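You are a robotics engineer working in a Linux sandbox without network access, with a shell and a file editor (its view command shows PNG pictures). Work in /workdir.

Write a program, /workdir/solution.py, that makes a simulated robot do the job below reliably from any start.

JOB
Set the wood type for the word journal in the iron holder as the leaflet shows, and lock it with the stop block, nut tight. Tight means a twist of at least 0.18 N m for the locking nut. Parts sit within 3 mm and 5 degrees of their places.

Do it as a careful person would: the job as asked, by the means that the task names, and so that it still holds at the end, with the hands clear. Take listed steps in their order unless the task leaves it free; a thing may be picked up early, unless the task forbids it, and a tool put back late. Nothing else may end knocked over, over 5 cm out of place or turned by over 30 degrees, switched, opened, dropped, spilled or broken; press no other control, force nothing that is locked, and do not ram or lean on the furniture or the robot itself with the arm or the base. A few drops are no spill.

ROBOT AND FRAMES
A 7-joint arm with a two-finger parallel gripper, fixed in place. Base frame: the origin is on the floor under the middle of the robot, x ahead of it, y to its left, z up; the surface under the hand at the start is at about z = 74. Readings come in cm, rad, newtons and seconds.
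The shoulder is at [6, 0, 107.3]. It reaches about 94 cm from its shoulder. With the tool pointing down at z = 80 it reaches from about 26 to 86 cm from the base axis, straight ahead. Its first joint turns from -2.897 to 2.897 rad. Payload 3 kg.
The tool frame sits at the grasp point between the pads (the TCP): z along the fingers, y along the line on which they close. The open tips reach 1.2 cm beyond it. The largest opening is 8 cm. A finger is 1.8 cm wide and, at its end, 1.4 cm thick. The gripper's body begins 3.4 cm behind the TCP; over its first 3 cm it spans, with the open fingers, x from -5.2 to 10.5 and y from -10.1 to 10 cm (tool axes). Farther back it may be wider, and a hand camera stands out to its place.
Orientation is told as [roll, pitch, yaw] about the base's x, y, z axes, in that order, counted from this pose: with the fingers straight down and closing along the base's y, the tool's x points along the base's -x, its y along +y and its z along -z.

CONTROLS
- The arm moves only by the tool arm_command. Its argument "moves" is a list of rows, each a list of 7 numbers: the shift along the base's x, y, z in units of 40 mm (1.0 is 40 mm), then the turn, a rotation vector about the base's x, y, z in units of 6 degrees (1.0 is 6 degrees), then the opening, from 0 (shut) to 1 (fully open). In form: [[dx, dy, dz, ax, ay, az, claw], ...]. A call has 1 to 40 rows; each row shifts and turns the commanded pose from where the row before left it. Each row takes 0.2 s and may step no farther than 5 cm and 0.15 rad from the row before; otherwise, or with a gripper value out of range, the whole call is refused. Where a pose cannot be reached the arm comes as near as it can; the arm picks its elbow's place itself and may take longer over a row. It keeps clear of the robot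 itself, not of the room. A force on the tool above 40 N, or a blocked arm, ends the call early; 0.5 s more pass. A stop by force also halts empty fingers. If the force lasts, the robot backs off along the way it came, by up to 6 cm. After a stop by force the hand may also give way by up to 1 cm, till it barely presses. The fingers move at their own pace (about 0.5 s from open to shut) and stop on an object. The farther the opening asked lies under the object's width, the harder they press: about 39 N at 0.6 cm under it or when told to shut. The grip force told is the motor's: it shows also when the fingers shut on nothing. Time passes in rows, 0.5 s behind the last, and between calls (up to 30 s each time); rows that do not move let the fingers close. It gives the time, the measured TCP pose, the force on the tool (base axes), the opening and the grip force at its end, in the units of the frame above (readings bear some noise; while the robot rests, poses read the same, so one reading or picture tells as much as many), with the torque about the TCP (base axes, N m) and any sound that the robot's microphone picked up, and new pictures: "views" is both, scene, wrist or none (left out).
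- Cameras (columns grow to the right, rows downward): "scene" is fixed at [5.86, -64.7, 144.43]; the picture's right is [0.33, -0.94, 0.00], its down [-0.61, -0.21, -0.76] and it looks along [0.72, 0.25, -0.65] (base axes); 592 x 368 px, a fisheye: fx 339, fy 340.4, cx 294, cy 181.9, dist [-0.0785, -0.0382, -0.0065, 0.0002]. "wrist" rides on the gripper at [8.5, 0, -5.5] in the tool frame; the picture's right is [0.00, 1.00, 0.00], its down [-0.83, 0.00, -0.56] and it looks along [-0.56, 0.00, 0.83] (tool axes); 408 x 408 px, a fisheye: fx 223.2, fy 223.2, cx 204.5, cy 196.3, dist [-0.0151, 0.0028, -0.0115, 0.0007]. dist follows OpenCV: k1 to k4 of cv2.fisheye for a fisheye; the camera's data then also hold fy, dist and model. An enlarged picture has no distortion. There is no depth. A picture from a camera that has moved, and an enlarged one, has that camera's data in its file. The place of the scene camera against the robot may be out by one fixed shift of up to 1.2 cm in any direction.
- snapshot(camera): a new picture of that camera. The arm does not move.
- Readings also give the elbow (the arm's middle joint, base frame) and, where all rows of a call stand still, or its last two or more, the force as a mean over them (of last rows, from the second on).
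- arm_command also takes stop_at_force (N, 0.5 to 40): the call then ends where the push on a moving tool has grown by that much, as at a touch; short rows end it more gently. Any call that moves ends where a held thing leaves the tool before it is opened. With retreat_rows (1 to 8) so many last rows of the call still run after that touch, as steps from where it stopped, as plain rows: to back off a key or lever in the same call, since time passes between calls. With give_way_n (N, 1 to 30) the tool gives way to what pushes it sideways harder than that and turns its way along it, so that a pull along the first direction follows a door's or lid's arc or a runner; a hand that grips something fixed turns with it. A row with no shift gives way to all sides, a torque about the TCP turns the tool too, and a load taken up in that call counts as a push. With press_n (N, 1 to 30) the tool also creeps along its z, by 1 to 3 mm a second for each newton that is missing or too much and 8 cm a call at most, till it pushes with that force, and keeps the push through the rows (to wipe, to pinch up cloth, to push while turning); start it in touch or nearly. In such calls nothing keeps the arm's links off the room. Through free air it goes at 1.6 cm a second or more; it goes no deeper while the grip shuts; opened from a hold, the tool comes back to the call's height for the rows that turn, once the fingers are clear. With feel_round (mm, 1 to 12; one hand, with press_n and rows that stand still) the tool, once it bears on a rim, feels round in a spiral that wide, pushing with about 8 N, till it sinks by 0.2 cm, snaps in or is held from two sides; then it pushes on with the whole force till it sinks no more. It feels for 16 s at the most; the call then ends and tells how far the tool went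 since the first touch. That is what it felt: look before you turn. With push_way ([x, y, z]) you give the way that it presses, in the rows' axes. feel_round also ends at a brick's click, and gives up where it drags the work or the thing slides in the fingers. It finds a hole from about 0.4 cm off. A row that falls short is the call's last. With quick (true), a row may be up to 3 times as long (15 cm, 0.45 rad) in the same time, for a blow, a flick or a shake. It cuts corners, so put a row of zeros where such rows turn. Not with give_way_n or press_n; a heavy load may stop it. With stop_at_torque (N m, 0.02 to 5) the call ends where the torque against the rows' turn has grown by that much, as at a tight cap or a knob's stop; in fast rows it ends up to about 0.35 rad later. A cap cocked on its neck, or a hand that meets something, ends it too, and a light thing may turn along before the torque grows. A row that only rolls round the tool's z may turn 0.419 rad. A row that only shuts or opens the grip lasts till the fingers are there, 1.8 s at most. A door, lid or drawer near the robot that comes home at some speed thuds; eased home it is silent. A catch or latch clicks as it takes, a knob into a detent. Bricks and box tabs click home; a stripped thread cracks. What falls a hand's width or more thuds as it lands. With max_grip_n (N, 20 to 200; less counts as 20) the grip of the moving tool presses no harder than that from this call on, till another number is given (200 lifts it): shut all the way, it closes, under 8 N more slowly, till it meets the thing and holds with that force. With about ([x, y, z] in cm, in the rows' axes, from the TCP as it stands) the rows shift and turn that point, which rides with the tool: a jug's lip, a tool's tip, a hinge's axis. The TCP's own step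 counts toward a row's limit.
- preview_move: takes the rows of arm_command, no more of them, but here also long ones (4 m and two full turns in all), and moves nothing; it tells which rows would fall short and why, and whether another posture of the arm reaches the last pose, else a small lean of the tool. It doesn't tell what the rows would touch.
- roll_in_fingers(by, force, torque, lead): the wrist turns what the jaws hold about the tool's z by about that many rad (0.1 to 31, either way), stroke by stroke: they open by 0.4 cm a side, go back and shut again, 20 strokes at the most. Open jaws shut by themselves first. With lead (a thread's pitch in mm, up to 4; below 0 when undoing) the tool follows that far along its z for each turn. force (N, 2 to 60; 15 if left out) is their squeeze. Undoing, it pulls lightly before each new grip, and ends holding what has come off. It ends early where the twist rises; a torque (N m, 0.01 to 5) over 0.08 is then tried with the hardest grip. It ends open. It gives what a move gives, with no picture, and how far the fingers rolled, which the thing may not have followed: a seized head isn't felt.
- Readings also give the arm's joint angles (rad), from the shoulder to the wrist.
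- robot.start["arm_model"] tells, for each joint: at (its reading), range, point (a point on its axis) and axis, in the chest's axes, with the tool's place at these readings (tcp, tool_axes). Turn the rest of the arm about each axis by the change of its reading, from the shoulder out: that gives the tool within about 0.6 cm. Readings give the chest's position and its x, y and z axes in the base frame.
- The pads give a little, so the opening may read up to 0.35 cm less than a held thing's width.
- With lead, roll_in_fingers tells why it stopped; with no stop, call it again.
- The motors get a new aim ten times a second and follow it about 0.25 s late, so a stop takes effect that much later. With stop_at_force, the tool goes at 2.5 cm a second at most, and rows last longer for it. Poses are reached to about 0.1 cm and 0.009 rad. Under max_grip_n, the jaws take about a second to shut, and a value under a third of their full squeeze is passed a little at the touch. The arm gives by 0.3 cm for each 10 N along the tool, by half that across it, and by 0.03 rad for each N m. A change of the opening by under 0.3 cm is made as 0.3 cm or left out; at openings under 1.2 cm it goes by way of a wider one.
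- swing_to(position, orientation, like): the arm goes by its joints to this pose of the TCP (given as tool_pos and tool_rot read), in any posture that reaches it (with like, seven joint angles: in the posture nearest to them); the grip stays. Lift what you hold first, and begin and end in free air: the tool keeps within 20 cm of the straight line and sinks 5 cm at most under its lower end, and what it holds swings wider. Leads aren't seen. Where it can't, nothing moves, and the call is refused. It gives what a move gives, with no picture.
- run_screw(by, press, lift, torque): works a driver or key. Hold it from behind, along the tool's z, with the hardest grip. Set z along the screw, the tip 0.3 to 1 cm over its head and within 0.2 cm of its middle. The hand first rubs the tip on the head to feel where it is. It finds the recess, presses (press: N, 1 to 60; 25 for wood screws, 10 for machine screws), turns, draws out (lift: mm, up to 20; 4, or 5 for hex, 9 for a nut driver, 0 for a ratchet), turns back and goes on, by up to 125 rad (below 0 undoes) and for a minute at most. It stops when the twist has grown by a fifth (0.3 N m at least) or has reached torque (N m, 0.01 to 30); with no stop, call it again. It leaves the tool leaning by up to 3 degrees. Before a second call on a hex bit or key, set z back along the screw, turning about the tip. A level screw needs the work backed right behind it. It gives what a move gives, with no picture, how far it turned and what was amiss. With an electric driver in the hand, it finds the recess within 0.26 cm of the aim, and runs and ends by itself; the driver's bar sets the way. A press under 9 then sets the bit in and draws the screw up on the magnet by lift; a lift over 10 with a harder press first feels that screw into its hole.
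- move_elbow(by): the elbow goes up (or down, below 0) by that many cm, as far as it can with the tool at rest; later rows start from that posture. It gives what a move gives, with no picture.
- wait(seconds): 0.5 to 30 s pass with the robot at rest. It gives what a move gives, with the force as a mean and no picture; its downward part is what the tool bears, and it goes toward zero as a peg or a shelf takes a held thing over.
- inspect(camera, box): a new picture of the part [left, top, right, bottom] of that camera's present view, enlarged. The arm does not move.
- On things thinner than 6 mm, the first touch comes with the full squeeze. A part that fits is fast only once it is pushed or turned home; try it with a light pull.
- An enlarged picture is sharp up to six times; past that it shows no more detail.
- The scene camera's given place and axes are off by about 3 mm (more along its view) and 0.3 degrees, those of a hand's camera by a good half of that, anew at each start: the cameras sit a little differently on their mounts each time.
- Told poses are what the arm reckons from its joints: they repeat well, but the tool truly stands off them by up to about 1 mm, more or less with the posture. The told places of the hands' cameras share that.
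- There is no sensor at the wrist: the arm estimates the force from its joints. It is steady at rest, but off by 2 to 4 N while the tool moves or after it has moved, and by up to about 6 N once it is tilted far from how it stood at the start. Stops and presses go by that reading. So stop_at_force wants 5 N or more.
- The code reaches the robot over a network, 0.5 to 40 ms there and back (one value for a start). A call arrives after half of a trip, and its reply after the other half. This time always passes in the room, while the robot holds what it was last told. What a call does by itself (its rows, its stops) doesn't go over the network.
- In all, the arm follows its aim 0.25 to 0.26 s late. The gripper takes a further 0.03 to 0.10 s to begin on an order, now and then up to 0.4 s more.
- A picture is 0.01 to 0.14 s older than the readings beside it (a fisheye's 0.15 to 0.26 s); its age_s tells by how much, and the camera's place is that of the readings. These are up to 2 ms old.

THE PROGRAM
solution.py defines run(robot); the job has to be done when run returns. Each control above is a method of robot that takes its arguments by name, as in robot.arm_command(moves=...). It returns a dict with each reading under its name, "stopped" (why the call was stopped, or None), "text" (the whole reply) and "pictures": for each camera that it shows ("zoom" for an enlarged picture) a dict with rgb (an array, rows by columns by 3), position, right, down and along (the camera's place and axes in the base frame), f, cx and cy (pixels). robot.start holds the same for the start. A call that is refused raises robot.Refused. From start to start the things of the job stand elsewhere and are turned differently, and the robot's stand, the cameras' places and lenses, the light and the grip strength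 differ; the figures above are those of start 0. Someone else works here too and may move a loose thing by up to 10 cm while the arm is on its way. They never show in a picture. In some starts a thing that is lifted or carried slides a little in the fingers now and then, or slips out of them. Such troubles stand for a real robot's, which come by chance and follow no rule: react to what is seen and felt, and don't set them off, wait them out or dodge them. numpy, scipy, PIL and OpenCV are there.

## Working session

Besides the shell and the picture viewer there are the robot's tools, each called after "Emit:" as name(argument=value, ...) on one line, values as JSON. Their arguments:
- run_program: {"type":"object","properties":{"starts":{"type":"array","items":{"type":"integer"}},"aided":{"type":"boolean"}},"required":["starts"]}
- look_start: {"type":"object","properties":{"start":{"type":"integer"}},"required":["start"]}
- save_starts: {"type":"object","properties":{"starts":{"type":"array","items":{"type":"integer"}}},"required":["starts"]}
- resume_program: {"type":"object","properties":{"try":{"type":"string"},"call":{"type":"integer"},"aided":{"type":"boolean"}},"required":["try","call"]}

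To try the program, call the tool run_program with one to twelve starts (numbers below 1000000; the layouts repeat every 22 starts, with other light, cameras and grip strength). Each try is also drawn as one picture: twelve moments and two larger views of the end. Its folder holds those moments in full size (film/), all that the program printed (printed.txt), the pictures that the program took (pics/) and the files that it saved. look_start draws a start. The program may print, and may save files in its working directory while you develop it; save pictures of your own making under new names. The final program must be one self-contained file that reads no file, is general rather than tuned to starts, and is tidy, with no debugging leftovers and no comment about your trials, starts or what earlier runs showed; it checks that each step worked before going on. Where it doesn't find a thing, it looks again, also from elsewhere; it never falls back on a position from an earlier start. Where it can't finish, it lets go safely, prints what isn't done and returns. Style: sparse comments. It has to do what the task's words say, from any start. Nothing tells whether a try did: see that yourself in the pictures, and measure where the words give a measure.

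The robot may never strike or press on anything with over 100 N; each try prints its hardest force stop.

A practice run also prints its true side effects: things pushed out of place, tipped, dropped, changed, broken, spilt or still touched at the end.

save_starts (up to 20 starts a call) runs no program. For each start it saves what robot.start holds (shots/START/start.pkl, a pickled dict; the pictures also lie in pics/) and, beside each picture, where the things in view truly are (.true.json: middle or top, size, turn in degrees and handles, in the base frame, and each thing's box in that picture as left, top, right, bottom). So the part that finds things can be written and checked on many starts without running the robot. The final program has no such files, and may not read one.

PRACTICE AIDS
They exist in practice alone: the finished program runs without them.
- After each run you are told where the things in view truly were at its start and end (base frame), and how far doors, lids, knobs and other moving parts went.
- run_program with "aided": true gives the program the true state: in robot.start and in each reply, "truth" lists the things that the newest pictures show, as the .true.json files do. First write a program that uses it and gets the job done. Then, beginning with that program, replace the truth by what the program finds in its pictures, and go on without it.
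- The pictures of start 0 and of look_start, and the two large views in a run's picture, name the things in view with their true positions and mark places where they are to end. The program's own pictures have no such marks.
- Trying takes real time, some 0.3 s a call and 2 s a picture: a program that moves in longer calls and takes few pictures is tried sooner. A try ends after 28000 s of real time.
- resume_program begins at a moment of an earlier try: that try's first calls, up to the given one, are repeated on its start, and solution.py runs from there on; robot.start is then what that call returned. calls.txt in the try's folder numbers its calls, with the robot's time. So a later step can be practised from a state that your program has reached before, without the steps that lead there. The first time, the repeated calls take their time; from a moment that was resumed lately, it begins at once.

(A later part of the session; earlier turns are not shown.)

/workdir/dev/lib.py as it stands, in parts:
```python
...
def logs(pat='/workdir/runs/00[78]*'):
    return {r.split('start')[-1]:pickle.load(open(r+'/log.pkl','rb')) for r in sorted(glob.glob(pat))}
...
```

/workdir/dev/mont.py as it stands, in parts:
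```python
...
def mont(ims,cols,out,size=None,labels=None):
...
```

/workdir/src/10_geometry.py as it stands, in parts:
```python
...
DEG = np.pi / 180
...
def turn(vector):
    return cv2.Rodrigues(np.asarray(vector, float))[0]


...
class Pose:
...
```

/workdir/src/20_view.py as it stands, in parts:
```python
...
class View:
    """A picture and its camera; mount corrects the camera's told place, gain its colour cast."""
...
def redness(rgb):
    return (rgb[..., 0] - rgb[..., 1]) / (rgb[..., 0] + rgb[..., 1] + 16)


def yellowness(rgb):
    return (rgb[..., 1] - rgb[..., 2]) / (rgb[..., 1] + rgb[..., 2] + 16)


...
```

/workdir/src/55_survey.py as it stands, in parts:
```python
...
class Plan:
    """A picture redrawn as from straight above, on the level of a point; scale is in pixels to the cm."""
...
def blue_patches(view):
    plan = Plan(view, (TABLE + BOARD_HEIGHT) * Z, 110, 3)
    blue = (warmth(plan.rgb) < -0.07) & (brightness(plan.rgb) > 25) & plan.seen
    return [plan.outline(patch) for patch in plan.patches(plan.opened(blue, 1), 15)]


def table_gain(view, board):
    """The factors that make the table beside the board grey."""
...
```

```bash
cd /workdir && cat src/60_* src/62_* src/64_*
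```

```text
# ---------------------------------------------------------------- the arm

DOWN = np.diag([-1.0, 1.0, -1.0])
SHOULDER = np.array([6.0, 0.0, 107.3])
OPEN, TIP = 8.0, 1.2


class Trouble(Exception):
    """A step went wrong and may be tried again."""


def attitude(yaw, lean=0.0):
    """The tool turned by yaw and leaning about its closing line; a lean over 0 raises the camera."""
    return turn(Z * yaw) @ turn(Y * lean) @ DOWN


def tip_between(a, b):
    return unit(np.cross(a, b)) * angle_between(a, b)


def tip_and_roll(tool):
    """The tool's tip from straight down, and its roll from the arm's own heading, within the wrist's range."""
    tip = tip_between(-Z, tool.R[:, 2])
    yaw = heading(turn(-tip) @ -tool.R[:, 0])
    return tip, wrap(yaw - heading(tool.p - SHOULDER) - np.pi / 4) + np.pi / 4


def spare_reach(tool):
    """How far the arm is from being stretched out; below 0 it can't take that pose."""
    if not -112 * DEG < tip_and_roll(tool)[1] < 202 * DEG:
        return -1.0
    x, y, z = tool.local(SHOULDER)
    return 71.6 - np.hypot(np.hypot(x, y) - 8.8, z + 20.7)


def glide(start, goal, step=4.5):
    """Poses from start to goal, a row apart, that keep the wrist within its range."""
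    (tip0, roll0), (tip1, roll1) = tip_and_roll(start), tip_and_roll(goal)
    yaw0, yaw1 = roll0 + heading(start.p - SHOULDER), roll1 + heading(goal.p - SHOULDER)
    turning = np.hypot(yaw1 - yaw0, np.linalg.norm(tip1 - tip0))
    count = int(max(np.linalg.norm(goal.p - start.p) / step, turning / 0.11)) + 1
    return [Pose(start.p + s * (goal.p - start.p), turn(tip0 + s * (tip1 - tip0)) @ attitude(yaw0 + s * (yaw1 - yaw0)))
            for s in np.arange(1, count + 1) / count]


class Arm:
    def __init__(self, robot):
        self.robot, self.reading = robot, robot.start
        self.lens = View(robot.start['pictures']['wrist'])
        self.mount, self.gain = Pose(), 1.0
        self.opening = OPEN

    @property
    def tool(self):
        return Pose(self.reading['tool_pos'], Rotation.from_euler('xyz', self.reading['tool_rot']).as_matrix() @ DOWN)

    @property
    def width(self):
        return self.reading['gripper_width']

    def rows(self, path):
        return [[*((b.p - a.p) / 4).tolist(), *(turn_vector(b.R @ a.R.T) / (6 * DEG)).tolist(), self.opening / OPEN]
                for a, b in zip([self.tool] + path, path)]

    def can_follow(self, path):
        sparse = path[::-1][::len(path) // 40 + 1][::-1]
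        return 'would fall short' not in self.robot.preview_move(moves=self.rows(sparse))

    def follow(self, path, still=2, **options):
        """Returns whether the arm went all the way."""
        rows = self.rows(path) + [[0.0] * 6 + [self.opening / OPEN]] * still
        for first in range(0, len(rows), 40):
            self.reading = self.robot.arm_command(moves=rows[first:first + 40], **options)
            if self.reading['stopped']:
                return False
        return True

    def move(self, goal, step=4.5, still=1, **options):
        return self.follow(glide(self.tool, goal, step), still, **options)

    def shift(self, by, step=4.5, **options):
        return self.move(self.tool.moved(by), step, **options)

    def settle(self, goal, within=0.04):
        """Joint friction leaves the tool a little short of a pose; this makes up for it."""
        for _ in range(4):
            if np.linalg.norm(goal.p - self.tool.p) < within and np.abs(turn_vector(goal.R @ self.tool.R.T)).max() < 0.01:
                break
            self.move(goal)

    def grip(self, opening):
        self.opening = float(np.clip(opening, 0, OPEN))
        self.follow([])

    def snapshot(self):
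        return View(self.robot.snapshot(camera='wrist')['pictures']['wrist'], self.mount, self.gain)

    def zoom(self, point, size):
        """An enlarged picture of so many cm round a point, or None where the camera doesn't face it."""
        camera = self.tool @ CAMERA
        middle = self.lens.project(point, camera)
        if np.linalg.norm(middle - self.lens.centre) > 190:
            return None
        half = np.clip(self.lens.f[0] * np.arctan2(size / 2, np.linalg.norm(point - camera.p)), 20, 150)
        frame = np.clip([middle - half, middle + half], 0, self.lens.shape[::-1]).astype(int)
        picture = self.robot.inspect(camera='wrist', box=frame.ravel().tolist())['pictures']['zoom']
        return View(picture, self.mount, self.gain, hand_covers(self.tool, self.width))


# ---------------------------------------------------------------- what stands where, and room for the hand

FINGER_POINTS = np.vstack([box(-0.9, 0.9, 0, 1.45, -0.7, TIP).surface(0.45),
                           box(-1.1, 1.1, 0.5, 2.7, -3.4, -1.2).surface(0.8)])
BODY_POINTS = np.vstack([box(-2.0, 2.0, -10.1, 10.1, -5.5, -3.4).surface(1.1),
                         box(-3.2, 3.2, -10.4, 10.4, -14, -6).surface(2.5),
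                         box(-5.2, -2.8, -1.7, 1.7, -8.2, -4.3).surface(1.2),
                         box(-1.3, 1.3, -1.3, 1.3, -2.7, 0).at(CAMERA).surface(1.0),
                         box(-6, 6, -6, 6, -28, -13).surface(4.0)])


def finger_points(opening):
    return np.vstack([(FINGER_POINTS + opening / 2 * Y) * [1, side, 1] for side in (1, -1)])


def gap(points, boxes):
    middle = points.mean(0)
    spread = np.linalg.norm(points - middle, axis=1).max()
    return min((b.distance(points).min() for b in boxes if b.distance(middle) < spread + 3), default=3.0)


class Bench:
    def __init__(self):
        self.holder, self.board = Pose(), Pose()
        self.leaflet, self.cloths = [], []
        self.loose, self.seated = [], {}

    def level(self, point):
        """The height of the table, board or holder's bed there."""
        if (np.abs(self.holder.local(point)[:2]) < HOLDER_BOXES[0].half[:2]).all():
            return self.holder.p[2] + BED
        return self.board.p[2] - BOARD_HEIGHT * (np.abs(self.board.local(point)[:2]) > BOARD_HALF).any()

    def fittings(self):
        return [b.at(self.holder) for b in HOLDER_BOXES] + [part.box for part in self.seated.values()]

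    def solids(self, without=None):
        table = box(-200, 200, -200, 200, -50, -BOARD_HEIGHT).at(self.board)
        board = Box(self.board.moved(-Z * BOARD_HEIGHT), [*BOARD_HALF, BOARD_HEIGHT])
        return [table, board] + self.fittings() + self.leaflet + [p.box for p in self.loose if p is not without]

    def is_free(self, tool, opening, load=None):
        """Whether the hand, and the points of what it carries, are well clear of everything."""
        hand = [finger_points(opening), BODY_POINTS] + ([] if load is None else [load])
        return gap(tool(np.vstack(hand)), self.solids()) > 0.6 and gap(tool(np.vstack(hand)), self.cloths) > -2

    def route(self, start, goal, opening, load=None):
        """A way between two poses: straight if it is free, else higher and farther from the leaflet."""
        for back, lift in ((0, 0), (0, 3), (5, 1), (5, 6), (10, 4), (10, 10), (16, 14)):
            detour = lift * Z - back * self.holder.R[:, 1]
            stops = [start, start.moved(detour), goal.moved(detour), goal] if lift else [start, goal]
            path = [pose for a, b in zip(stops, stops[1:]) for pose in glide(a, b)]
            if all(self.is_free(pose, opening, load) for pose in path[:-1]):
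                break
        return path


# ---------------------------------------------------------------- choosing views, grasps and places to set down

HOVER = 6.5
TIP_OVER_FOOT = {'nut': 0.5}
J_OFFSET = 0.4


def viewpoints(bench, now, point, toward, distance):
    """Tool poses from which the camera sees the point from about that direction, the best first."""
    options = []
    for roll, lean, off_axis in itertools.product(np.arange(-100, 201, 20) * DEG, (-0.5, -0.25, 0, 0.25, 0.5, 0.75),
                                                  (-0.2, 0, 0.2, 0.45)):
        R = attitude(heading(point - SHOULDER) + roll, lean)
        sight = R @ turn(Y * off_axis) @ CAMERA.R[:, 2]
        tool = Pose(point - distance * sight - R @ CAMERA.p, R)
        cost = angle_between(-sight, toward) + 0.3 * abs(lean) + 0.1 * abs(off_axis)
        options.append((cost + 0.08 * abs(roll - tip_and_roll(now)[1]), tool))
    for _, tool in sorted(options, key=lambda option: option[0]):
        if (spare_reach(tool) > 1.5 and bench.is_free(tool.moved(-2 * Z), OPEN) and bench.is_free(tool, OPEN)
                and not any(b.hides(point + Z, tool(CAMERA.p)) for b in bench.leaflet)):
            yield tool


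class Grasp:
    def __init__(self, tool, opening, cost):
        self.tool, self.opening, self.cost = tool, opening, cost
        self.release = None


def span(part, tool):
    """How wide the part is between the jaws."""
    return np.ptp(part.pose(part.kind.shape.corners) @ tool.R[:, 1])


def rate_grasp(bench, solids, part, tool):
    """The grasp at that pose with its cost, or None where the hand has no room or the arm no reach."""
    reach = spare_reach(tool)
    if reach < 0 or spare_reach(tool.moved(HOVER * Z)) < 0:
        return None
    body = gap(tool(BODY_POINTS), solids + [part.box])
    if body < 0.4:
        return None
    for play in (1.6, 1.1, 0.7):
        opening = span(part, tool) + play
        if gap(tool(finger_points(opening)), solids) > 0.12:
            soft = gap(tool(BODY_POINTS), bench.cloths)
            cost = (1.6 - play) + max(1.5 - body, 0) + 0.4 * max(2 - reach, 0) + 0.4 * max(-soft, 0)
            return Grasp(tool, opening, cost)
    return None


def seating_tool(bench, kind, in_hand):
    """The tool's pose that puts a part so held in its seat, taking the turn of it that suits the arm best."""
    place = bench.holder @ seat(kind.name)
    spins = np.array([0, np.pi] if kind.two_way else [0])
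    if kind.name == 'nut':
        spins = spins + np.pi - heading(in_hand.R[0])
    tools = [place @ Pose(R=turn(Z * spin)) @ in_hand.inverse() for spin in spins]
    return min(tools, key=lambda tool: abs(tip_and_roll(tool)[1] - np.pi / 3))


def square_grasps(bench, part):
    """Grasps from straight over the face, across the channel, with which the part can be seated; the best first."""
    kind, solids, grasps = part.kind, bench.solids(part), []
    if part.tilt > 40 * DEG:
        return []
    spins = np.arange(24) * np.pi / 12 if kind.name == 'nut' else (0, np.pi)
    height = TIP_OVER_FOOT.get(kind.name, RAIL_TOP - BED + 0.18) + TIP - kind.half[2]
    for spin in spins:
        hold = Pose((-J_OFFSET * (kind.name == 'J'), 0, height), attitude(spin))
        grasp = rate_grasp(bench, solids, part, part.pose @ hold)
        if grasp and spare_reach(seating_tool(bench, kind, hold.inverse())) > 0:
            grasp.cost += 0.1 * abs(tip_and_roll(grasp.tool)[1] - np.pi / 3) + abs(grasp.tool.R[2, 1])
            grasp.cost += 0.3 * (not kind.two_way and spin == 0)
            grasps.append(grasp)
    return sorted(grasps, key=lambda grasp: grasp.cost)


def closing_lines(part):
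    """Directions in which the jaws may close on a part, each with its cost."""
    R, around = part.pose.R, [turn(Z * a) @ X for a in np.arange(24) * np.pi / 12]
    if part.kind.name == 'nut':
        level = unit(np.cross(Z, R[:, 2] + 1e-6 * X))
        lines = [unit(v - (v @ R[:, 2]) * R[:, 2]) for v in around] if abs(R[2, 2]) > 0.5 else [R[:, 2], -R[:, 2]]
        lines += [level, -level]
    else:
        lines = [*R.T, *-R.T]
    square = [(v, abs(v[2])) for v in lines if abs(v[2]) < 0.55]
    return square + [(v, 1.2 + 2 * min(angle_between(v, w) for w in lines)) for v in around
                     if min(angle_between(v, w) for w in lines) > 8 * DEG]


def release_lean(part, tool):
    """The lean at which to set a part so held down as upright as it gets: (cost, lean, height of the TCP)."""
    kind, in_hand, options = part.kind, tool.inverse() @ part.pose, []
    for lean in np.arange(-32, 49, 4) * DEG:
        R = attitude(0, lean)
        touch = kind.depth(R @ in_hand.R) - (R @ in_hand.p)[2]
        height = max(touch, 0.15 - (FINGER_POINTS @ R[2]).min(), 0.5 - (BODY_POINTS @ R[2]).min())
        cost = 2.5 * kind.tilt(R @ in_hand.R) + 4 * kind.wobble(R @ in_hand.R) + 1.5 * (height - touch)
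        options.append((cost + 0.3 * abs(lean), lean, height))
    return min(options)


def shifting_grasps(bench, part):
    """Grasps of any sort, to stand a part up or bring it into the open; the best first."""
    solids, grasps = bench.solids(part), []
    middle = part.pose(0.25 * Z)
    top = part.pose(part.kind.shape.corners)[:, 2].max()
    for (line, line_cost), lean in itertools.product(closing_lines(part), np.arange(-32, 49, 8) * DEG):
        ahead = turn(line * lean) @ unit(line[2] * line - Z)
        R = np.column_stack([np.cross(line, ahead), line, ahead])
        low = (finger_points(3.0) @ R[2]).min()
        for bite in np.arange(min(top - bench.board.p[2] + BOARD_HEIGHT - 0.2, 1.9), 0.75, -0.2):
            tool = Pose(middle - 0.3 * ahead, R)
            tool.p[2] = top - bite - low
            grasp = rate_grasp(bench, solids, part, tool)
            if grasp:
                cost, *grasp.release = release_lean(part, tool)
                grasp.cost += cost + line_cost + 0.3 * abs(lean) + 1.2 * max(1.5 - bite, 0)
                grasps.append(grasp)
                break
    return sorted(grasps, key=lambda grasp: grasp.cost)


def releases(bench, part, grasp):
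    """Tool poses that set the part down on a free spot of the board, the best first."""
    lean, height = grasp.release
    in_hand, solids = grasp.tool.inverse() @ part.pose, bench.solids(part)
    options = []
    for x, y in itertools.product(np.arange(-28, 29, 2.0), np.arange(-8.5, 9, 2.125)):
        spot = bench.board((x, y, 0))
        room = min(b.distance(spot + Z) for b in solids[2:] + bench.cloths)
        if room < 3:
            continue
        for roll in np.arange(-90, 181, 15) * DEG:
            R = attitude(heading(spot - SHOULDER) + roll, lean)
            tool = Pose(spot - R @ in_hand.p * [1, 1, 0] + height * Z, R)
            across = R @ in_hand.R[:, 1] if part.kind.name != 'nut' else bench.holder.R[:, 1]
            outward = tool.R[:, 2] @ unit((spot - SHOULDER) * [1, 1, 0])
            cost = 0.4 * max(6.5 - room, 0) + 0.02 * np.linalg.norm(spot - part.pose.p) + 1.5 * max(outward - 0.3, 0)
            cost += 0.08 * max(np.linalg.norm((spot - SHOULDER)[:2]) - 58, 0) + 0.1 * abs(roll - np.pi / 4)
            options.append((cost + 0.5 * (1 - abs(across @ bench.holder.R[:, 1])), tool))
    for _, tool in sorted(options, key=lambda option: option[0]):
        hand = np.vstack([finger_points(grasp.opening + 0.5), BODY_POINTS])
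        if spare_reach(tool) > 2 and gap(tool(hand), solids[2:]) > 0.8:
            yield tool
```

```bash
cd /workdir && cat src/70_* src/80_*; for f in dev/build.py dev/debug.py dev/aided.py dev/lib.py dev/pics.py /tmp/front.py; do echo "#### $f"; cat $f; done
```

```text
# ---------------------------------------------------------------- looking

class Worker:
    def __init__(self, robot):
        self.arm, self.bench = Arm(robot), Bench()
        self.held = None

    def way_to(self, goal):
        load = self.held.box.surface(1.0) if self.held else None
        return self.bench.route(self.arm.tool, goal, self.arm.width, load)

    def travel(self, goal):
        self.go(self.way_to(goal))

    def go(self, path):
        if not self.arm.follow(path) or np.linalg.norm(self.arm.tool.p - path[-1].p) > 1.0:
            raise Trouble(f"the arm stopped on its way ({self.arm.reading['stopped']})")

    def look(self, point, toward, distance, size):
        for tool in itertools.islice(viewpoints(self.bench, self.arm.tool, point, unit(toward), distance), 12):
            path = self.way_to(tool)
            if self.arm.can_follow(path):
                self.go(path)
                return self.arm.zoom(point, size)
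        raise Trouble('no place to look from')

    def fit_holder(self, views, reaches, spread, boxes=()):
        """Corrects the holder's place (x, y, z, yaw) and the camera's mount; returns how well they fit."""
        holder, mount = self.bench.holder, self.arm.mount

        def place(x, view):
            return holder.moved(holder.R @ x[:3], Z * x[3]), view.told @ mount @ Pose(x[4:7], turn(x[7:]))

        def edges(x, view):
            pose, view.camera = place(x, view)
            return HOLDER.edges(pose, view, boxes)

        x, (sorts, support) = fit_edges(views, edges, place, np.zeros(10), spread, reaches)
        fit = support[sorts != 0].sum() / (np.count_nonzero(sorts) + 10)
        if fit > 0.45:
            self.bench.holder, self.arm.mount = place(x, views[0])[0], mount @ Pose(x[4:7], turn(x[7:]))
        return fit

    def calibrate(self):
        holder, views = self.bench.holder, []
        for x, roll, lean in ((9, 0, 0.4), (9, 1.57, 0), (-8, 1.57, 0), (-8, 0, 0.4), (-8, -1.1, 0)):
            point, R = holder((x, 0, 2)), attitude(heading(holder.R[:, 1]) + roll, lean)
            self.travel(Pose(point - R @ CAMERA(19 * Z), R))
            views.append(self.arm.zoom(point, 11))
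        return self.fit_holder(views, (0.5, 0.4, 0.3, 0.2, 0.15, 0.1, 0.1, 0.08),
                               [1, 1, 0.002, 0.05] + [0.15] * 3 + [0.003] * 3)

    def rest(self, part, views):
        """A part that lies about flat lies quite flat, on the table, the board or the holder's bed."""
        kind, R = part.kind, part.pose.R
        if kind.wobble(R) > 6 * DEG:
            return part
        if kind.name == 'nut' and abs(R[2, 2]) < 0.5:
            R = turn(tip_between(R[:, 2], R[:, 2] * [1, 1, 0])) @ R
        else:
            up = np.abs(R[2]).argmax()
            R = turn(tip_between(R[:, up] * np.sign(R[2, up]), Z)) @ R
        heights = np.array([self.bench.level(part.pose.p + v) for v in (X, Y, -X, -Y)]) + kind.depth(R)
        z = heights[np.abs(heights - part.pose.p[2]).argmin()]
        if abs(z - part.pose.p[2]) > 0.45:
            return part
        sight = part.pose.p - views[-1].camera.p
        p = part.pose.p + sight * (z - part.pose.p[2]) / sight[2]
        return refine(kind, Pose(p, R), views, COARSE[1:] + FINE, FLAT, self.bench.fittings())


# ---------------------------------------------------------------- handling

CARRY = STUD_TOP + 1.0


class Setter(Worker):
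    def choose(self, grasps):
        for grasp in grasps[:12]:
            above = grasp.tool.moved(HOVER * Z)
            if self.arm.can_follow(self.way_to(above) + glide(above, grasp.tool, 1.5)):
                return grasp
        return None

    def take(self, part, grasp):
        arm, bench = self.arm, self.bench
        self.travel(grasp.tool.moved(HOVER * Z))
        view = arm.zoom(part.pose.p, 8)
        now = refine(part.kind, part.pose, [view], boxes=bench.fittings())
        trace('hover', now.support, now.pose.p - part.pose.p)
        if now.support < 0.45 or np.linalg.norm(now.pose.p - part.pose.p) > 0.8:
            raise Trouble('it no longer lies where it was seen')
        views = part.views + [view]
        now = self.rest(refine(part.kind, part.pose, views, boxes=bench.fittings()), views)
        grasp.tool, part.pose = now.pose @ part.pose.inverse() @ grasp.tool, now.pose
        arm.opening = grasp.opening
        arm.move(grasp.tool.moved(3 * Z), still=2)
        if not arm.move(grasp.tool, 0.5, stop_at_force=10):
            raise Trouble('the fingers met something on their way down')
        arm.settle(grasp.tool, 0.06)
        arm.grip(0)
        trace('gripped', arm.width, span(part, arm.tool), arm.reading['grip_force'], arm.reading['force'])
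        if not 2 * part.kind.half.min() - 0.6 < arm.width < span(part, arm.tool) + 0.3:
            raise Trouble('the fingers did not get it')
        in_hand = arm.tool.inverse() @ part.pose
        self.held = Part(part.kind, in_hand.moved(-Y * in_hand.p[1]))
        bench.loose.remove(part)
        foot = part.pose.p[2] - part.kind.depth(part.pose.R)
        self.go(glide(arm.tool, arm.tool.moved(1.5 * Z), 0.6)
                + glide(arm.tool.moved(1.5 * Z), arm.tool.moved(max(bench.holder.p[2] + CARRY - foot, 2) * Z), 2))

    def let_go(self, play=1.2):
        """Opens the fingers a little and lifts them clear."""
        arm = self.arm
        part = Part(self.held.kind, arm.tool @ self.held.pose)
        arm.grip(arm.width + play)
        self.held = None
        arm.shift(2.5 * Z, 0.8, still=0)
        arm.opening = OPEN
        arm.shift((HOVER - 2.5) * Z, still=2)
        return part

    def restage(self, part):
        """Sets the part down on a free spot, as upright as one grasp allows."""
        arm, bench = self.arm, self.bench
        grasp = self.choose(shifting_grasps(bench, part))
        if grasp is None:
            raise Trouble('the hand has no room to take it')
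        trace('shift', grasp.cost, grasp.release, grasp.opening, grasp.tool.R[:, 2])
        spots = list(itertools.islice(releases(bench, part, grasp), 10))
        self.take(part, grasp)
        for tool in spots:
            above = tool.moved(CARRY * Z)
            path = self.way_to(above)
            if arm.can_follow(path + glide(above, tool, 1.5)):
                break
        self.go(path)
        arm.move(tool.moved(0.8 * Z), 2, still=0)
        arm.move(tool, 0.1, stop_at_force=6)
        trace('put', arm.tool.p - tool.p, arm.reading['force'], arm.reading['stopped'])
        bench.loose.append(self.let_go())

    def measure_held(self):
        """Finds the held part in the fingers and the holder under it."""
        arm, bench, held = self.arm, self.bench, self.held
        tool = arm.tool
        pose = tool @ held.pose
        part = refine(held.kind, pose, [arm.zoom(pose.p, 6)], spread=(0.3, 0.1, 0.15, 0.01, 0.1, 0.01), axes=tool.R)
        trace('in hand', part.support, (tool.inverse() @ part.pose).p, held.pose.p, turn_vector(tool.R.T @ part.pose.R @ pose.R.T @ tool.R) / DEG)
        held.pose = tool.inverse() @ part.pose
        below = bench.holder(seat(held.kind.name).p * X + 2 * Z)
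        before = bench.holder
        fit = self.fit_holder([arm.zoom(below, 13)], COARSE + FINE, [0.05, 0.3, 0.002, 0.005] + [1e-5] * 6,
                              [part.box] + [p.box for p in bench.seated.values()])
        trace('holder', fit, before.local(bench.holder.p), turn_vector(bench.holder.R @ before.R.T) / DEG)

    def seat_held(self):
        arm, bench, kind = self.arm, self.bench, self.held.kind
        foot = seat(kind.name).p[2] - kind.half[2]
        back = -bench.holder.R[:, 0] * (0.3 if kind.name in ROW else 0.0)
        self.travel(seating_tool(bench, kind, self.held.pose).moved(back + (CARRY - foot) * Z))
        self.measure_held()
        goal = seating_tool(bench, kind, self.held.pose)
        over = goal.moved(back + ((RAIL_TOP if kind.name in ROW else STUD_TOP) + 0.3 - foot) * Z)
        arm.move(over, 1.0)
        arm.settle(over)
        trace('over', bench.holder.R.T @ (arm.tool.p - over.p), turn_vector(arm.tool.R @ over.R.T) / DEG, arm.reading['force'])
        if kind.name == 'nut':
            return self.screw_on(goal)
        down = arm.move(goal.moved(back + 0.06 * Z), 0.12, stop_at_force=8)
        trace('down', down, bench.holder.R.T @ (arm.tool.p - goal.p), arm.reading['force'])
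        if kind.name in ROW:
            arm.move(goal.moved(0.06 * Z + 0.08 * bench.holder.R[:, 0]), 0.08)
            trace('slid', bench.holder.R.T @ (arm.tool.p - goal.p), arm.reading['force'])
        part = self.let_go()
        view = arm.zoom(part.pose.p, 8)
        part = refine(kind, bench.holder @ seat(kind.name), [view], boxes=bench.fittings())
        trace('seated', part.support, bench.holder.local(part.pose.p) - seat(kind.name).p, turn_vector(bench.holder.R.T @ part.pose.R) / DEG)
        bench.seated[kind.name] = part

    def screw_on(self, goal):
        arm = self.arm
        down = arm.move(goal, 0.06, stop_at_force=6)
        trace('nut down', down, self.bench.holder.R.T @ (arm.tool.p - goal.p), arm.reading['force'])
        arm.zoom(arm.tool.p, 8)
        for _ in range(4):
            arm.reading = arm.robot.roll_in_fingers(by=25, force=15, torque=0.25, lead=1.0)
            trace('rolled', self.bench.holder.R.T @ (arm.tool.p - goal.p), arm.reading['text'])
            arm.zoom(arm.tool.p, 8)
            if arm.tool.p[2] - goal.p[2] < 0.05:
                break
        self.let_go()
        arm.zoom(goal.p, 8)

    def recover(self):
        arm = self.arm
        if self.held:
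            self.bench.loose.append(Part(self.held.kind, arm.tool @ self.held.pose))
            self.held = None
        arm.grip(OPEN)
        arm.shift(3 * Z)

    def fit_part(self, name):
        for _ in range(8):
            try:
                part = self.locate(name)
                grasp = self.choose(square_grasps(self.bench, part))
                if grasp is None:
                    self.restage(part)
                    continue
                trace('square', grasp.cost, grasp.opening)
                self.take(part, grasp)
                return self.seat_held()
            except Trouble as trouble:
                print(f'{name}: {trouble}')
                self.recover()


#### dev/build.py
import glob,sys
s=''.join(open(f).read() for f in sorted(glob.glob('/workdir/src/*.py')))
for f in sys.argv[1:]: s+='\n'+open(f'/workdir/dev/{f}.py').read()
compile(s,'solution','exec'); open('/workdir/solution.py','w').write(s.rstrip()+'\n'); print(len(s.splitlines()),'lines')
#### dev/debug.py
import pickle, traceback
LOG, TRUTH, STATE = [], {}, {}
def trace(*a):
    r = STATE['arm'].reading
    print('%5.1f' % r['t'], *[np.round(x, 2).tolist() if isinstance(x, (float, np.ndarray, list, np.floating)) else x for x in a])
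def short(n): return {'flower block':'flower','stop block':'stop','locking nut':'nut'}.get(n) or (n.split()[1].upper() if n.startswith('letter') else n)
def note(r):
    t = r.get('truth') or []
    for x in (t['things'] if isinstance(t, dict) else t): TRUTH[short(x['name'])] = x
class Spy:
    def __init__(s, robot): s.robot, s.start = robot, robot.start; note(s.start)
    def __getattr__(s, name):
        def call(**k):
            r = getattr(s.robot, name)(**k); note(r); STATE['calls'] = STATE.get('calls', 0) + 1
            if name == 'preview_move' and ('would fall short' in r or 'p' not in STATE): STATE['p'] = 1; print('   preview:', repr(r['text'])[:200])
            if r.get('stopped'): print('   stopped:', r['stopped'], r.get('force'))
            for p in r['pictures'].values():
                a = STATE['arm']; z = dict(p); z.update(tag='%.0f' % a.reading['t'], pose=(a.tool.p, a.tool.R), width=a.width, truth=dict(TRUTH), mount=(a.mount.p, a.mount.R), holder=(STATE['w'].bench.holder.p, STATE['w'].bench.holder.R), gain=a.gain); LOG.append(z)
            return r
        return call
def worker(robot):
    w = Setter(Spy(robot)); STATE['arm'] = w.arm; STATE['w'] = w; return w
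def save(): pickle.dump(LOG, open('log.pkl', 'wb'))
#### dev/aided.py
def tpose(t): return Pose(t['centre'], turn(Z * t['yaw'] * DEG))
def locate(self, name):
    part = next(p for p in self.bench.loose if p.kind.name == name)
    self.arm.snapshot(); point = np.array(TRUTH[name]['centre']); part.pose.p = point
    view = self.look(point, Z, 19, 8)
    t = TRUTH[name]; point = np.array(t['centre'])
    new = recognise([view], point, t['foot_top_z'][0], self.bench.grey, [KINDS[name]])[0]
    new = self.rest(new, [view]); new.views = [view]
    trace('located', name, new.support, new.pose.p - point, new.tilt / DEG, t['tilt'])
    self.bench.loose.remove(part); self.bench.loose.append(new)
    return new
Setter.locate = locate
def run(robot):
    w = worker(robot); a, b = w.arm, w.bench
    try:
        c = np.mean([t['centre'] for n, t in TRUTH.items() if n in KINDS], 0); az = heading(c - SHOULDER)
        a.move(Pose([6 + 46 * np.cos(az), 46 * np.sin(az), 112], attitude(az, .1))); v = a.snapshot()
        b.grey = float(np.median(warmth(v.smooth)[20:80, 150:250]))
        b.holder = tpose(TRUTH['iron type holder']); b.holder.p[2] = 74.9
        b.board = tpose(TRUTH['blue project board']); b.board.p[2] = 74.9
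        L = tpose(TRUTH['type leaflet']) if 'type leaflet' in TRUTH else b.holder @ Pose((0, 28.2, 12.4)); foot = Pose(L((0, -9.65, -13.25)), L.R @ turn(-X * 20 * DEG))
        b.leaflet = [box(-21.3, 21.3, -0.3, 12, 0, 28.5).at(foot)]
        for n, t in TRUTH.items():
            if n in KINDS: p = Part(KINDS[n], tpose(t)); p.truth = 1; b.loose.append(p)
        trace('calib', w.calibrate(), b.holder.p, a.mount.p)
        for name in STEPS:
            w.fit_part(name)
    except Exception:
        traceback.print_exc(file=__import__('sys').stdout)
    save()
#### dev/lib.py
import glob,pickle,sys
sys.path.insert(0,'/workdir/dev')
from mont import mont
def trace(*a): pass
for _f in sorted(glob.glob('/workdir/src/*.py')): exec(compile(open(_f).read(),_f,'exec'))
def logs(pat='/workdir/runs/00[78]*'):
    return {r.split('start')[-1]:pickle.load(open(r+'/log.pkl','rb')) for r in sorted(glob.glob(pat))}
def draw(view,shape,pose,covers=(),k=1):
    im=cv2.resize(np.ascontiguousarray(view.rgb[...,::-1]),None,fx=k,fy=k,interpolation=cv2.INTER_CUBIC)
    P,N,S=shape.edges(pose,view,covers)
    for u,s in zip(view.project(pose(P)),S):
        cv2.circle(im,tuple(np.round(((u+.5)*k-.5)*16).astype(int)),16,{0:(255,0,255),INK:(255,255,0)}.get(s,(0,255,0)),-1,shift=4)
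    return im
def short(n): return {'flower block':'flower','stop block':'stop','locking nut':'nut'}.get(n) or n.split()[1].upper()
def mkview(z,m,gain=1.0):
    return View(z,Pose(m[:3],turn(m[3:])),gain,hand_covers(Pose(*z['pose']),z['width']) if 'dist' not in z else ())
def gainof(L):
    z=[z for z in L if z['tag']=='wide'][1]; g=np.median(z['rgb'][:60].reshape(-1,3).astype(float),0); return g.mean()/g
def log(run): return pickle.load(open(f'/workdir/runs/{run}/log.pkl','rb'))
def lview(z): return View(z,Pose(*z['mount']),z.get('gain',1.0),hand_covers(Pose(*z['pose']),z['width']) if 'dist' not in z else ())
#### dev/pics.py
import sys,pickle
sys.path.insert(0,'/workdir/dev')
from mont import mont
# pics.py run t0 t1 [cols size]
run,t0,t1=sys.argv[1],float(sys.argv[2]),float(sys.argv[3])
cols,size=(int(sys.argv[4]),int(sys.argv[5])) if len(sys.argv)>4 else (5,300)
L=[(i,z) for i,z in enumerate(pickle.load(open(f'/workdir/runs/{run}/log.pkl','rb'))) if t0<=float(z['tag'])<=t1]
mont([z['rgb'][...,::-1] for i,z in L][:40],cols,'/tmp/a.png',size,[f"{i} t{z['tag']}" for i,z in L])
#### /tmp/front.py
exec(open('/workdir/dev/lib.py').read())
import time
M=pickle.load(open('/tmp/mounts.pkl','rb'))
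for s in range(24):
    st=pickle.load(open(f'/workdir/shots/{s}/start.pkl','rb')); B=blue_patches(View(st['pictures']['wrist']))
    print(s,[(b.pose.p[:2].round().tolist(),(2*b.half[:2]).round().tolist()) for b in B])
for s,L in logs().items():
    T=L[-1]['truth']; t0=time.time()
    v=View([z for z in L if z['tag']=='overview'][0]); B=blue_patches(v); b=B[0]; board=b.pose
    if board.R[:,1]@board.p<0: board=board@Pose(R=turn(Z*np.pi))
    g=table_gain(v,board); v=View([z for z in L if z['tag']=='overview'][0],gain=g); H=rough_holder(v,board)
    print(s,len(B),'board',(b.pose.p-T['blue project board']['centre'])[:2].round(1),(2*b.half[:2]).round(1),round(heading(board.R[:,0])/DEG,1),'gain',(g/gainof(L)).round(3),'holder',(H.p-T['iron type holder']['centre'])[:2].round(1),round(heading(H.R[:,0])/DEG,1))
    V=[mkview(z,M[s][1]) for z in L if z['tag']=='leaflet']
    if V and 'type leaflet' in T:
        t=T['type leaflet']; Lp=Pose(t['centre'],turn(Z*t['yaw']*DEG)); bx=leaflet_box(V,board)
        c=Lp.local(bx.pose(np.array([[-1,-1,-1],[1,-1,-1],[0,-1,1]])*bx.half+[0,.25,0]))
        print('    leaflet',c.round(1).tolist(),round(time.time()-t0,1))
```

```bash
cd /workdir && cat dev/mont.py && cat > /tmp/o.py <<'E'
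exec(open('/workdir/dev/lib.py').read())
LL=logs()
ims=[];names=[]
for s,L in LL.items():
    print(s,[ (z['tag']) for z in L][:14], len(L))
    z=[z for z in L if z['tag']=='overview'][0]; ims.append(z['rgb'][...,::-1]); names.append(s)
mont(ims[:12],4,'/tmp/a.png',400,names)
E
python3 /tmp/o.py; cat dev/base0.py | head -60
```

```text
import sys,cv2,glob,numpy as np
def mont(ims,cols,out,size=None,labels=None):
    ims=[cv2.resize(i,(size,int(size*i.shape[0]/i.shape[1])),interpolation=cv2.INTER_AREA) if size else i.copy() for i in ims]
    h=max(i.shape[0] for i in ims); w=max(i.shape[1] for i in ims)
    rows=(len(ims)+cols-1)//cols
    m=np.zeros((rows*h,cols*w,3),np.uint8)
    for k,i in enumerate(ims):
        i=np.ascontiguousarray(i)
        if labels: cv2.putText(i,str(labels[k]),(3,14),0,0.45,(0,255,255),1)
        m[k//cols*h:k//cols*h+i.shape[0],k%cols*w:k%cols*w+i.shape[1]]=i
    cv2.imwrite(out,m)
if __name__=='__main__':
    out,cols,size=sys.argv[1],int(sys.argv[2]),int(sys.argv[3])
    f=sys.argv[4:]
    mont([cv2.imread(x) for x in f],cols,out,size or None,[x.split('/')[-1][:-4] for x in f])
13 ['overview', 'survey', 'wide', 'far letter o block', 'far letter r block', 'far letter a block', 'far letter l block', 'far stop block', 'far letter t block', 'survey', 'wide', 'far letter n block', 'far letter l block', 'far stop block'] 51
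16 ['overview', 'survey', 'wide', 'far letter o block', 'far letter r block', 'far letter a block', 'far letter l block', 'far stop block', 'far letter t block', 'survey', 'wide', 'far letter n block', 'far letter l block', 'far locking nut'] 47
23 ['overview', 'leaflet', 'leaflet', 'survey', 'wide', 'far letter j block', 'far letter u block', 'far letter n block', 'far flower block', 'far letter e block', 'survey', 'wide', 'far letter l block', 'far stop block'] 51
25 ['overview', 'leaflet', 'leaflet', 'survey', 'wide', 'far letter j block', 'far letter u block', 'far letter n block', 'far flower block', 'far letter e block', 'survey', 'wide', 'far letter l block', 'far stop block'] 49
26 ['overview', 'leaflet', 'leaflet', 'survey', 'wide', 'far letter j block', 'far letter u block', 'far letter n block', 'far flower block', 'far letter e block', 'survey', 'wide', 'far letter l block', 'far stop block'] 47
27 ['overview', 'leaflet', 'leaflet', 'survey', 'wide', 'far letter j block', 'far letter u block', 'far flower block', 'survey', 'wide', 'far letter n block', 'far letter l block', 'far stop block', 'survey'] 47
28 ['overview', 'leaflet', 'leaflet', 'survey', 'wide', 'far letter j block', 'far letter u block', 'far letter n block', 'far flower block', 'far locking nut', 'far letter e block', 'survey', 'wide', 'far letter n block'] 52
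33 ['overview', 'leaflet', 'leaflet', 'survey', 'wide', 'far letter j block', 'far letter u block', 'far flower block', 'survey', 'wide', 'far letter n block', 'far letter l block', 'far stop block', 'far locking nut'] 47
37 ['overview', 'leaflet', 'leaflet', 'survey', 'wide', 'far letter j block', 'far letter u block', 'far flower block', 'far locking nut', 'survey', 'wide', 'far letter n block', 'far stop block', 'survey'] 47
42 ['overview', 'leaflet', 'leaflet', 'survey', 'wide', 'far letter j block', 'far letter u block', 'far letter n block', 'far flower block', 'far letter e block', 'survey', 'wide', 'far letter l block', 'far stop block'] 48
43 ['overview', 'leaflet', 'leaflet', 'survey', 'wide', 'far letter j block', 'far letter u block', 'far flower block', 'far letter e block', 'survey', 'wide', 'far letter n block', 'far letter l block', 'far stop block'] 47
import numpy as np, cv2, pickle, time, os
from scipy.spatial.transform import Rotation as Rot
DOWN=np.diag([-1.,1.,-1.])
def rot(v): return Rot.from_rotvec(v).as_matrix()
def rz(a): return rot([0,0,a])
def pose_of(r): return np.array(r['tool_pos'],float), Rot.from_euler('xyz',r['tool_rot']).as_matrix()@DOWN
CAM_P=np.array([8.5,0,-5.5]); CAM_R=np.array([[0,1,0],[-.8266,0,-.5627],[-.5627,0,.8266]]).T
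class Arm:
    def __init__(s,robot):
        s.robot=robot; s.r=robot.start; s.claw=1.0; s.log=[]; s.cp,s.cR=pose_of(s.r); s.truth={}; s.note(s.r)
    def note(s,r):
        t=r.get('truth') or []
        for x in (t['things'] if isinstance(t,dict) else t): s.truth[x['name']]=x
    @property
    def p(s): return pose_of(s.r)[0]
    @property
    def R(s): return pose_of(s.r)[1]
    def go(s,p,R=None,claw=None,step=4.5,still=2,quiet=True,**k):
        p0,R0=pose_of(s.r); R=R0 if R is None else R
        if claw is not None: s.claw=claw
        d=np.array(p)-p0; w=Rot.from_matrix(R@R0.T).as_rotvec()
        n=int(max(1,np.ceil(np.linalg.norm(d)/step),np.ceil(np.linalg.norm(w)/.14)))
        rows=[[*(d/n/4),*(np.degrees(w)/n/6),s.claw]]*n+[[0]*6+[s.claw]]*still
        for i in range(0,len(rows),40): s.r=s.robot.arm_command(moves=rows[i:i+40],**k)
        s.cp,s.cR=np.array(p,float),R
        e=np.linalg.norm(s.p-p)
        if not quiet or e>.4 or s.r['stopped']: print('go',np.round(p,2),'err',np.round(s.p-p,2),np.round(np.degrees(Rot.from_matrix(s.R@R.T).as_rotvec()),2),s.r['stopped'],s.r['force'],s.r['t'],s.r['gripper_width'])
        if e>.4 or s.r['stopped']: s.cp,s.cR=pose_of(s.r)
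        return s.r
    def px(s,X):
        p,R=pose_of(s.r); c=(R@CAM_R).T@(np.array(X)-p-R@CAM_P)
        r=np.hypot(c[0],c[1]); th=np.arctan2(r,c[2])
        td=th*(1-.0151*th**2+.0028*th**4-.0115*th**6+.0007*th**8)
        return np.array([204.5,196.3])+223.2*td*c[:2]/max(r,1e-9), np.linalg.norm(c)
    def keep(s,r,key,tag):
        s.note(r); z=dict(r['pictures'][key]); z['tag']=tag; z['pose']=pose_of(s.r); z['truth']=dict(s.truth); z['width']=s.r['gripper_width']; z['q']=s.r['joint angles']
        s.log.append(z); return z
    def snap(s,tag): return s.keep(s.robot.snapshot(camera='wrist'),'wrist',tag)
    def zoom(s,X,size,tag=''):
        u,d=s.px(X); h=min(max(223.2*size/2/d,20),190)
        box=[int(max(0,u[0]-h)),int(max(0,u[1]-h)),int(min(408,u[0]+h)),int(min(408,u[1]+h))]
        z=s.keep(s.robot.inspect(camera='wrist',box=box),'zoom',tag); z['box']=box; z['X']=np.array(X); return z
    def look(s,X,d,yaw,lean):
        R=rz(yaw)@rot([0,lean,0])@DOWN
        c=np.array(X)-d*(R@CAM_R)[:,2]
        return s.go(c-R@CAM_P,R)
    def save(s): pickle.dump(s.log,open('log.pkl','wb'))
```

View /tmp/a.png

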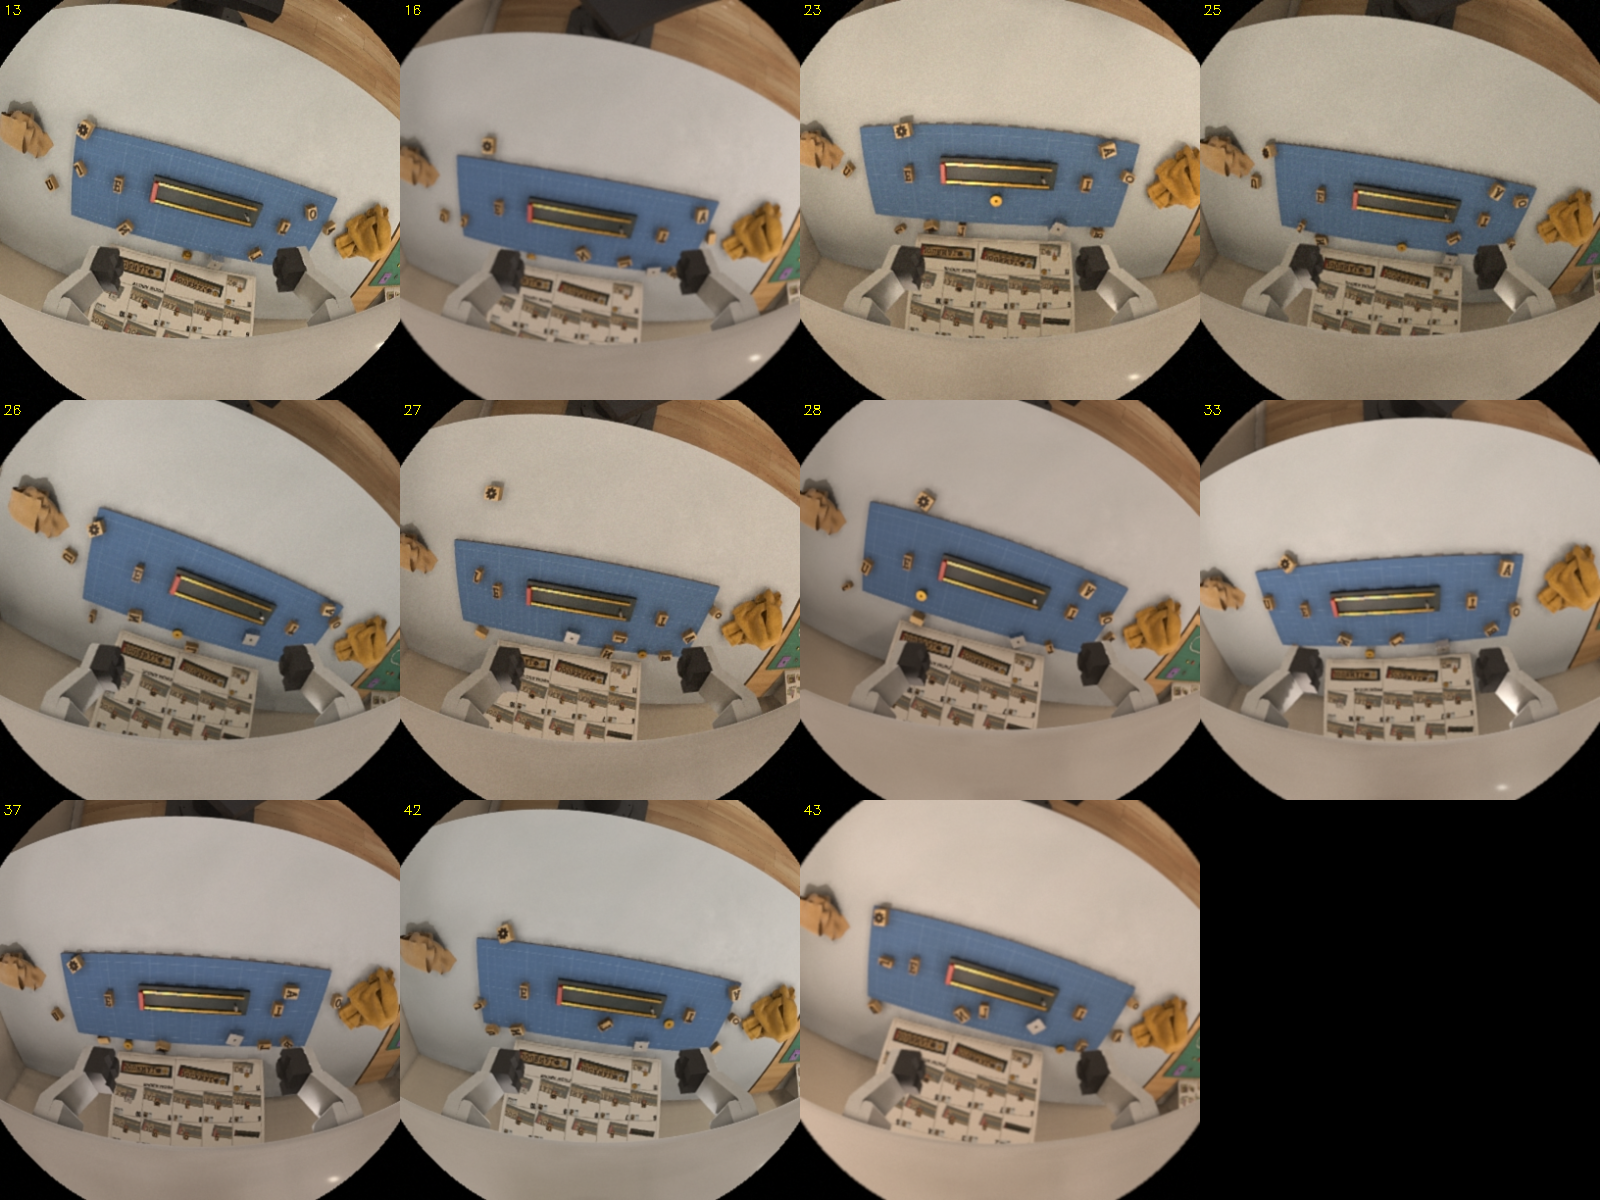

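View /workdir/start0/pics/000_scene.png

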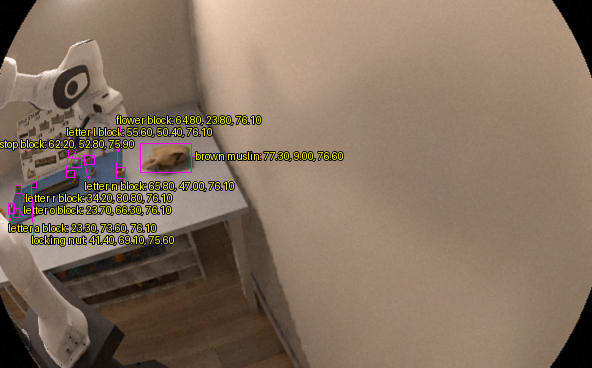

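```bash
cd /workdir && cat > /tmp/o.py <<'E'
exec(open('/workdir/dev/lib.py').read())
for s,L in logs().items():
    T=L[-1]['truth']
    z=[z for z in L if z['tag']=='overview'][0]
    v=View(z); b=blue_patches(v)[0]; board=b.pose
    if board.R[:,1]@board.p<0: board=board@Pose(R=turn(Z*np.pi))
    g=table_gain(v,board); v=View(z,gain=g)
    t=T['iron type holder']; H=Pose(t['centre'],turn(Z*t['yaw']*DEG)); H.p[2]=74.9
    pl=Plan(v,H((11.6,0,2.4)),2,6); r=redness(pl.rgb); y=yellowness(pl.rgb)
    pl2=Plan(v,H((0,0,2.1)),9,6); y2=yellowness(pl2.rgb)
    print(s,g.round(2),'red',r.max().round(2),(r>0.2).sum()/36,(r>.15).sum()/36,'y at red',y.ravel()[r.argmax()].round(2),'brass',y2.max().round(2),redness(pl2.rgb).ravel()[y2.argmax()].round(2), z['pose'][0].round())
E
python3 /tmp/o.py
```

```text
13 [0.95 0.99 1.07] red 0.26 3.75 5.138888888888889 y at red 0.06 brass 0.33 0.12 [ 50.  13. 112.]
16 [0.95 1.   1.05] red 0.3 5.527777777777778 7.138888888888889 y at red 0.06 brass 0.28 0.1 [ 32.  38. 112.]
23 [0.92 0.99 1.1 ] red 0.26 3.5555555555555554 5.222222222222222 y at red 0.03 brass 0.49 0.14 [ 52.   3. 112.]
25 [0.93 0.99 1.1 ] red 0.26 3.611111111111111 5.25 y at red 0.1 brass 0.43 0.15 [ 32.  38. 112.]
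26 [0.96 0.99 1.05] red 0.27 4.166666666666667 5.444444444444445 y at red 0.05 brass 0.3 0.1 [ 49.  17. 112.]
27 [0.93 0.99 1.09] red 0.3 4.722222222222222 5.972222222222222 y at red 0.05 brass 0.32 0.1 [ 32.  38. 112.]
28 [0.93 1.   1.07] red 0.25 3.5555555555555554 4.916666666666667 y at red 0.05 brass 0.3 0.1 [ 49.  15. 112.]
33 [0.95 1.   1.06] red 0.28 5.111111111111111 6.805555555555555 y at red 0.07 brass 0.29 0.09 [ 41.  30. 112.]
37 [0.96 1.   1.04] red 0.29 4.75 6.277777777777778 y at red 0.03 brass 0.32 0.09 [ 36.  35. 112.]
42 [0.97 1.   1.04] red 0.29 4.277777777777778 5.444444444444445 y at red 0.06 brass 0.32 0.11 [ 51.   8. 112.]
43 [0.92 1.   1.09] red 0.25 3.888888888888889 5.277777777777778 y at red 0.04 brass 0.28 0.1 [ 50.  14. 112.]
```

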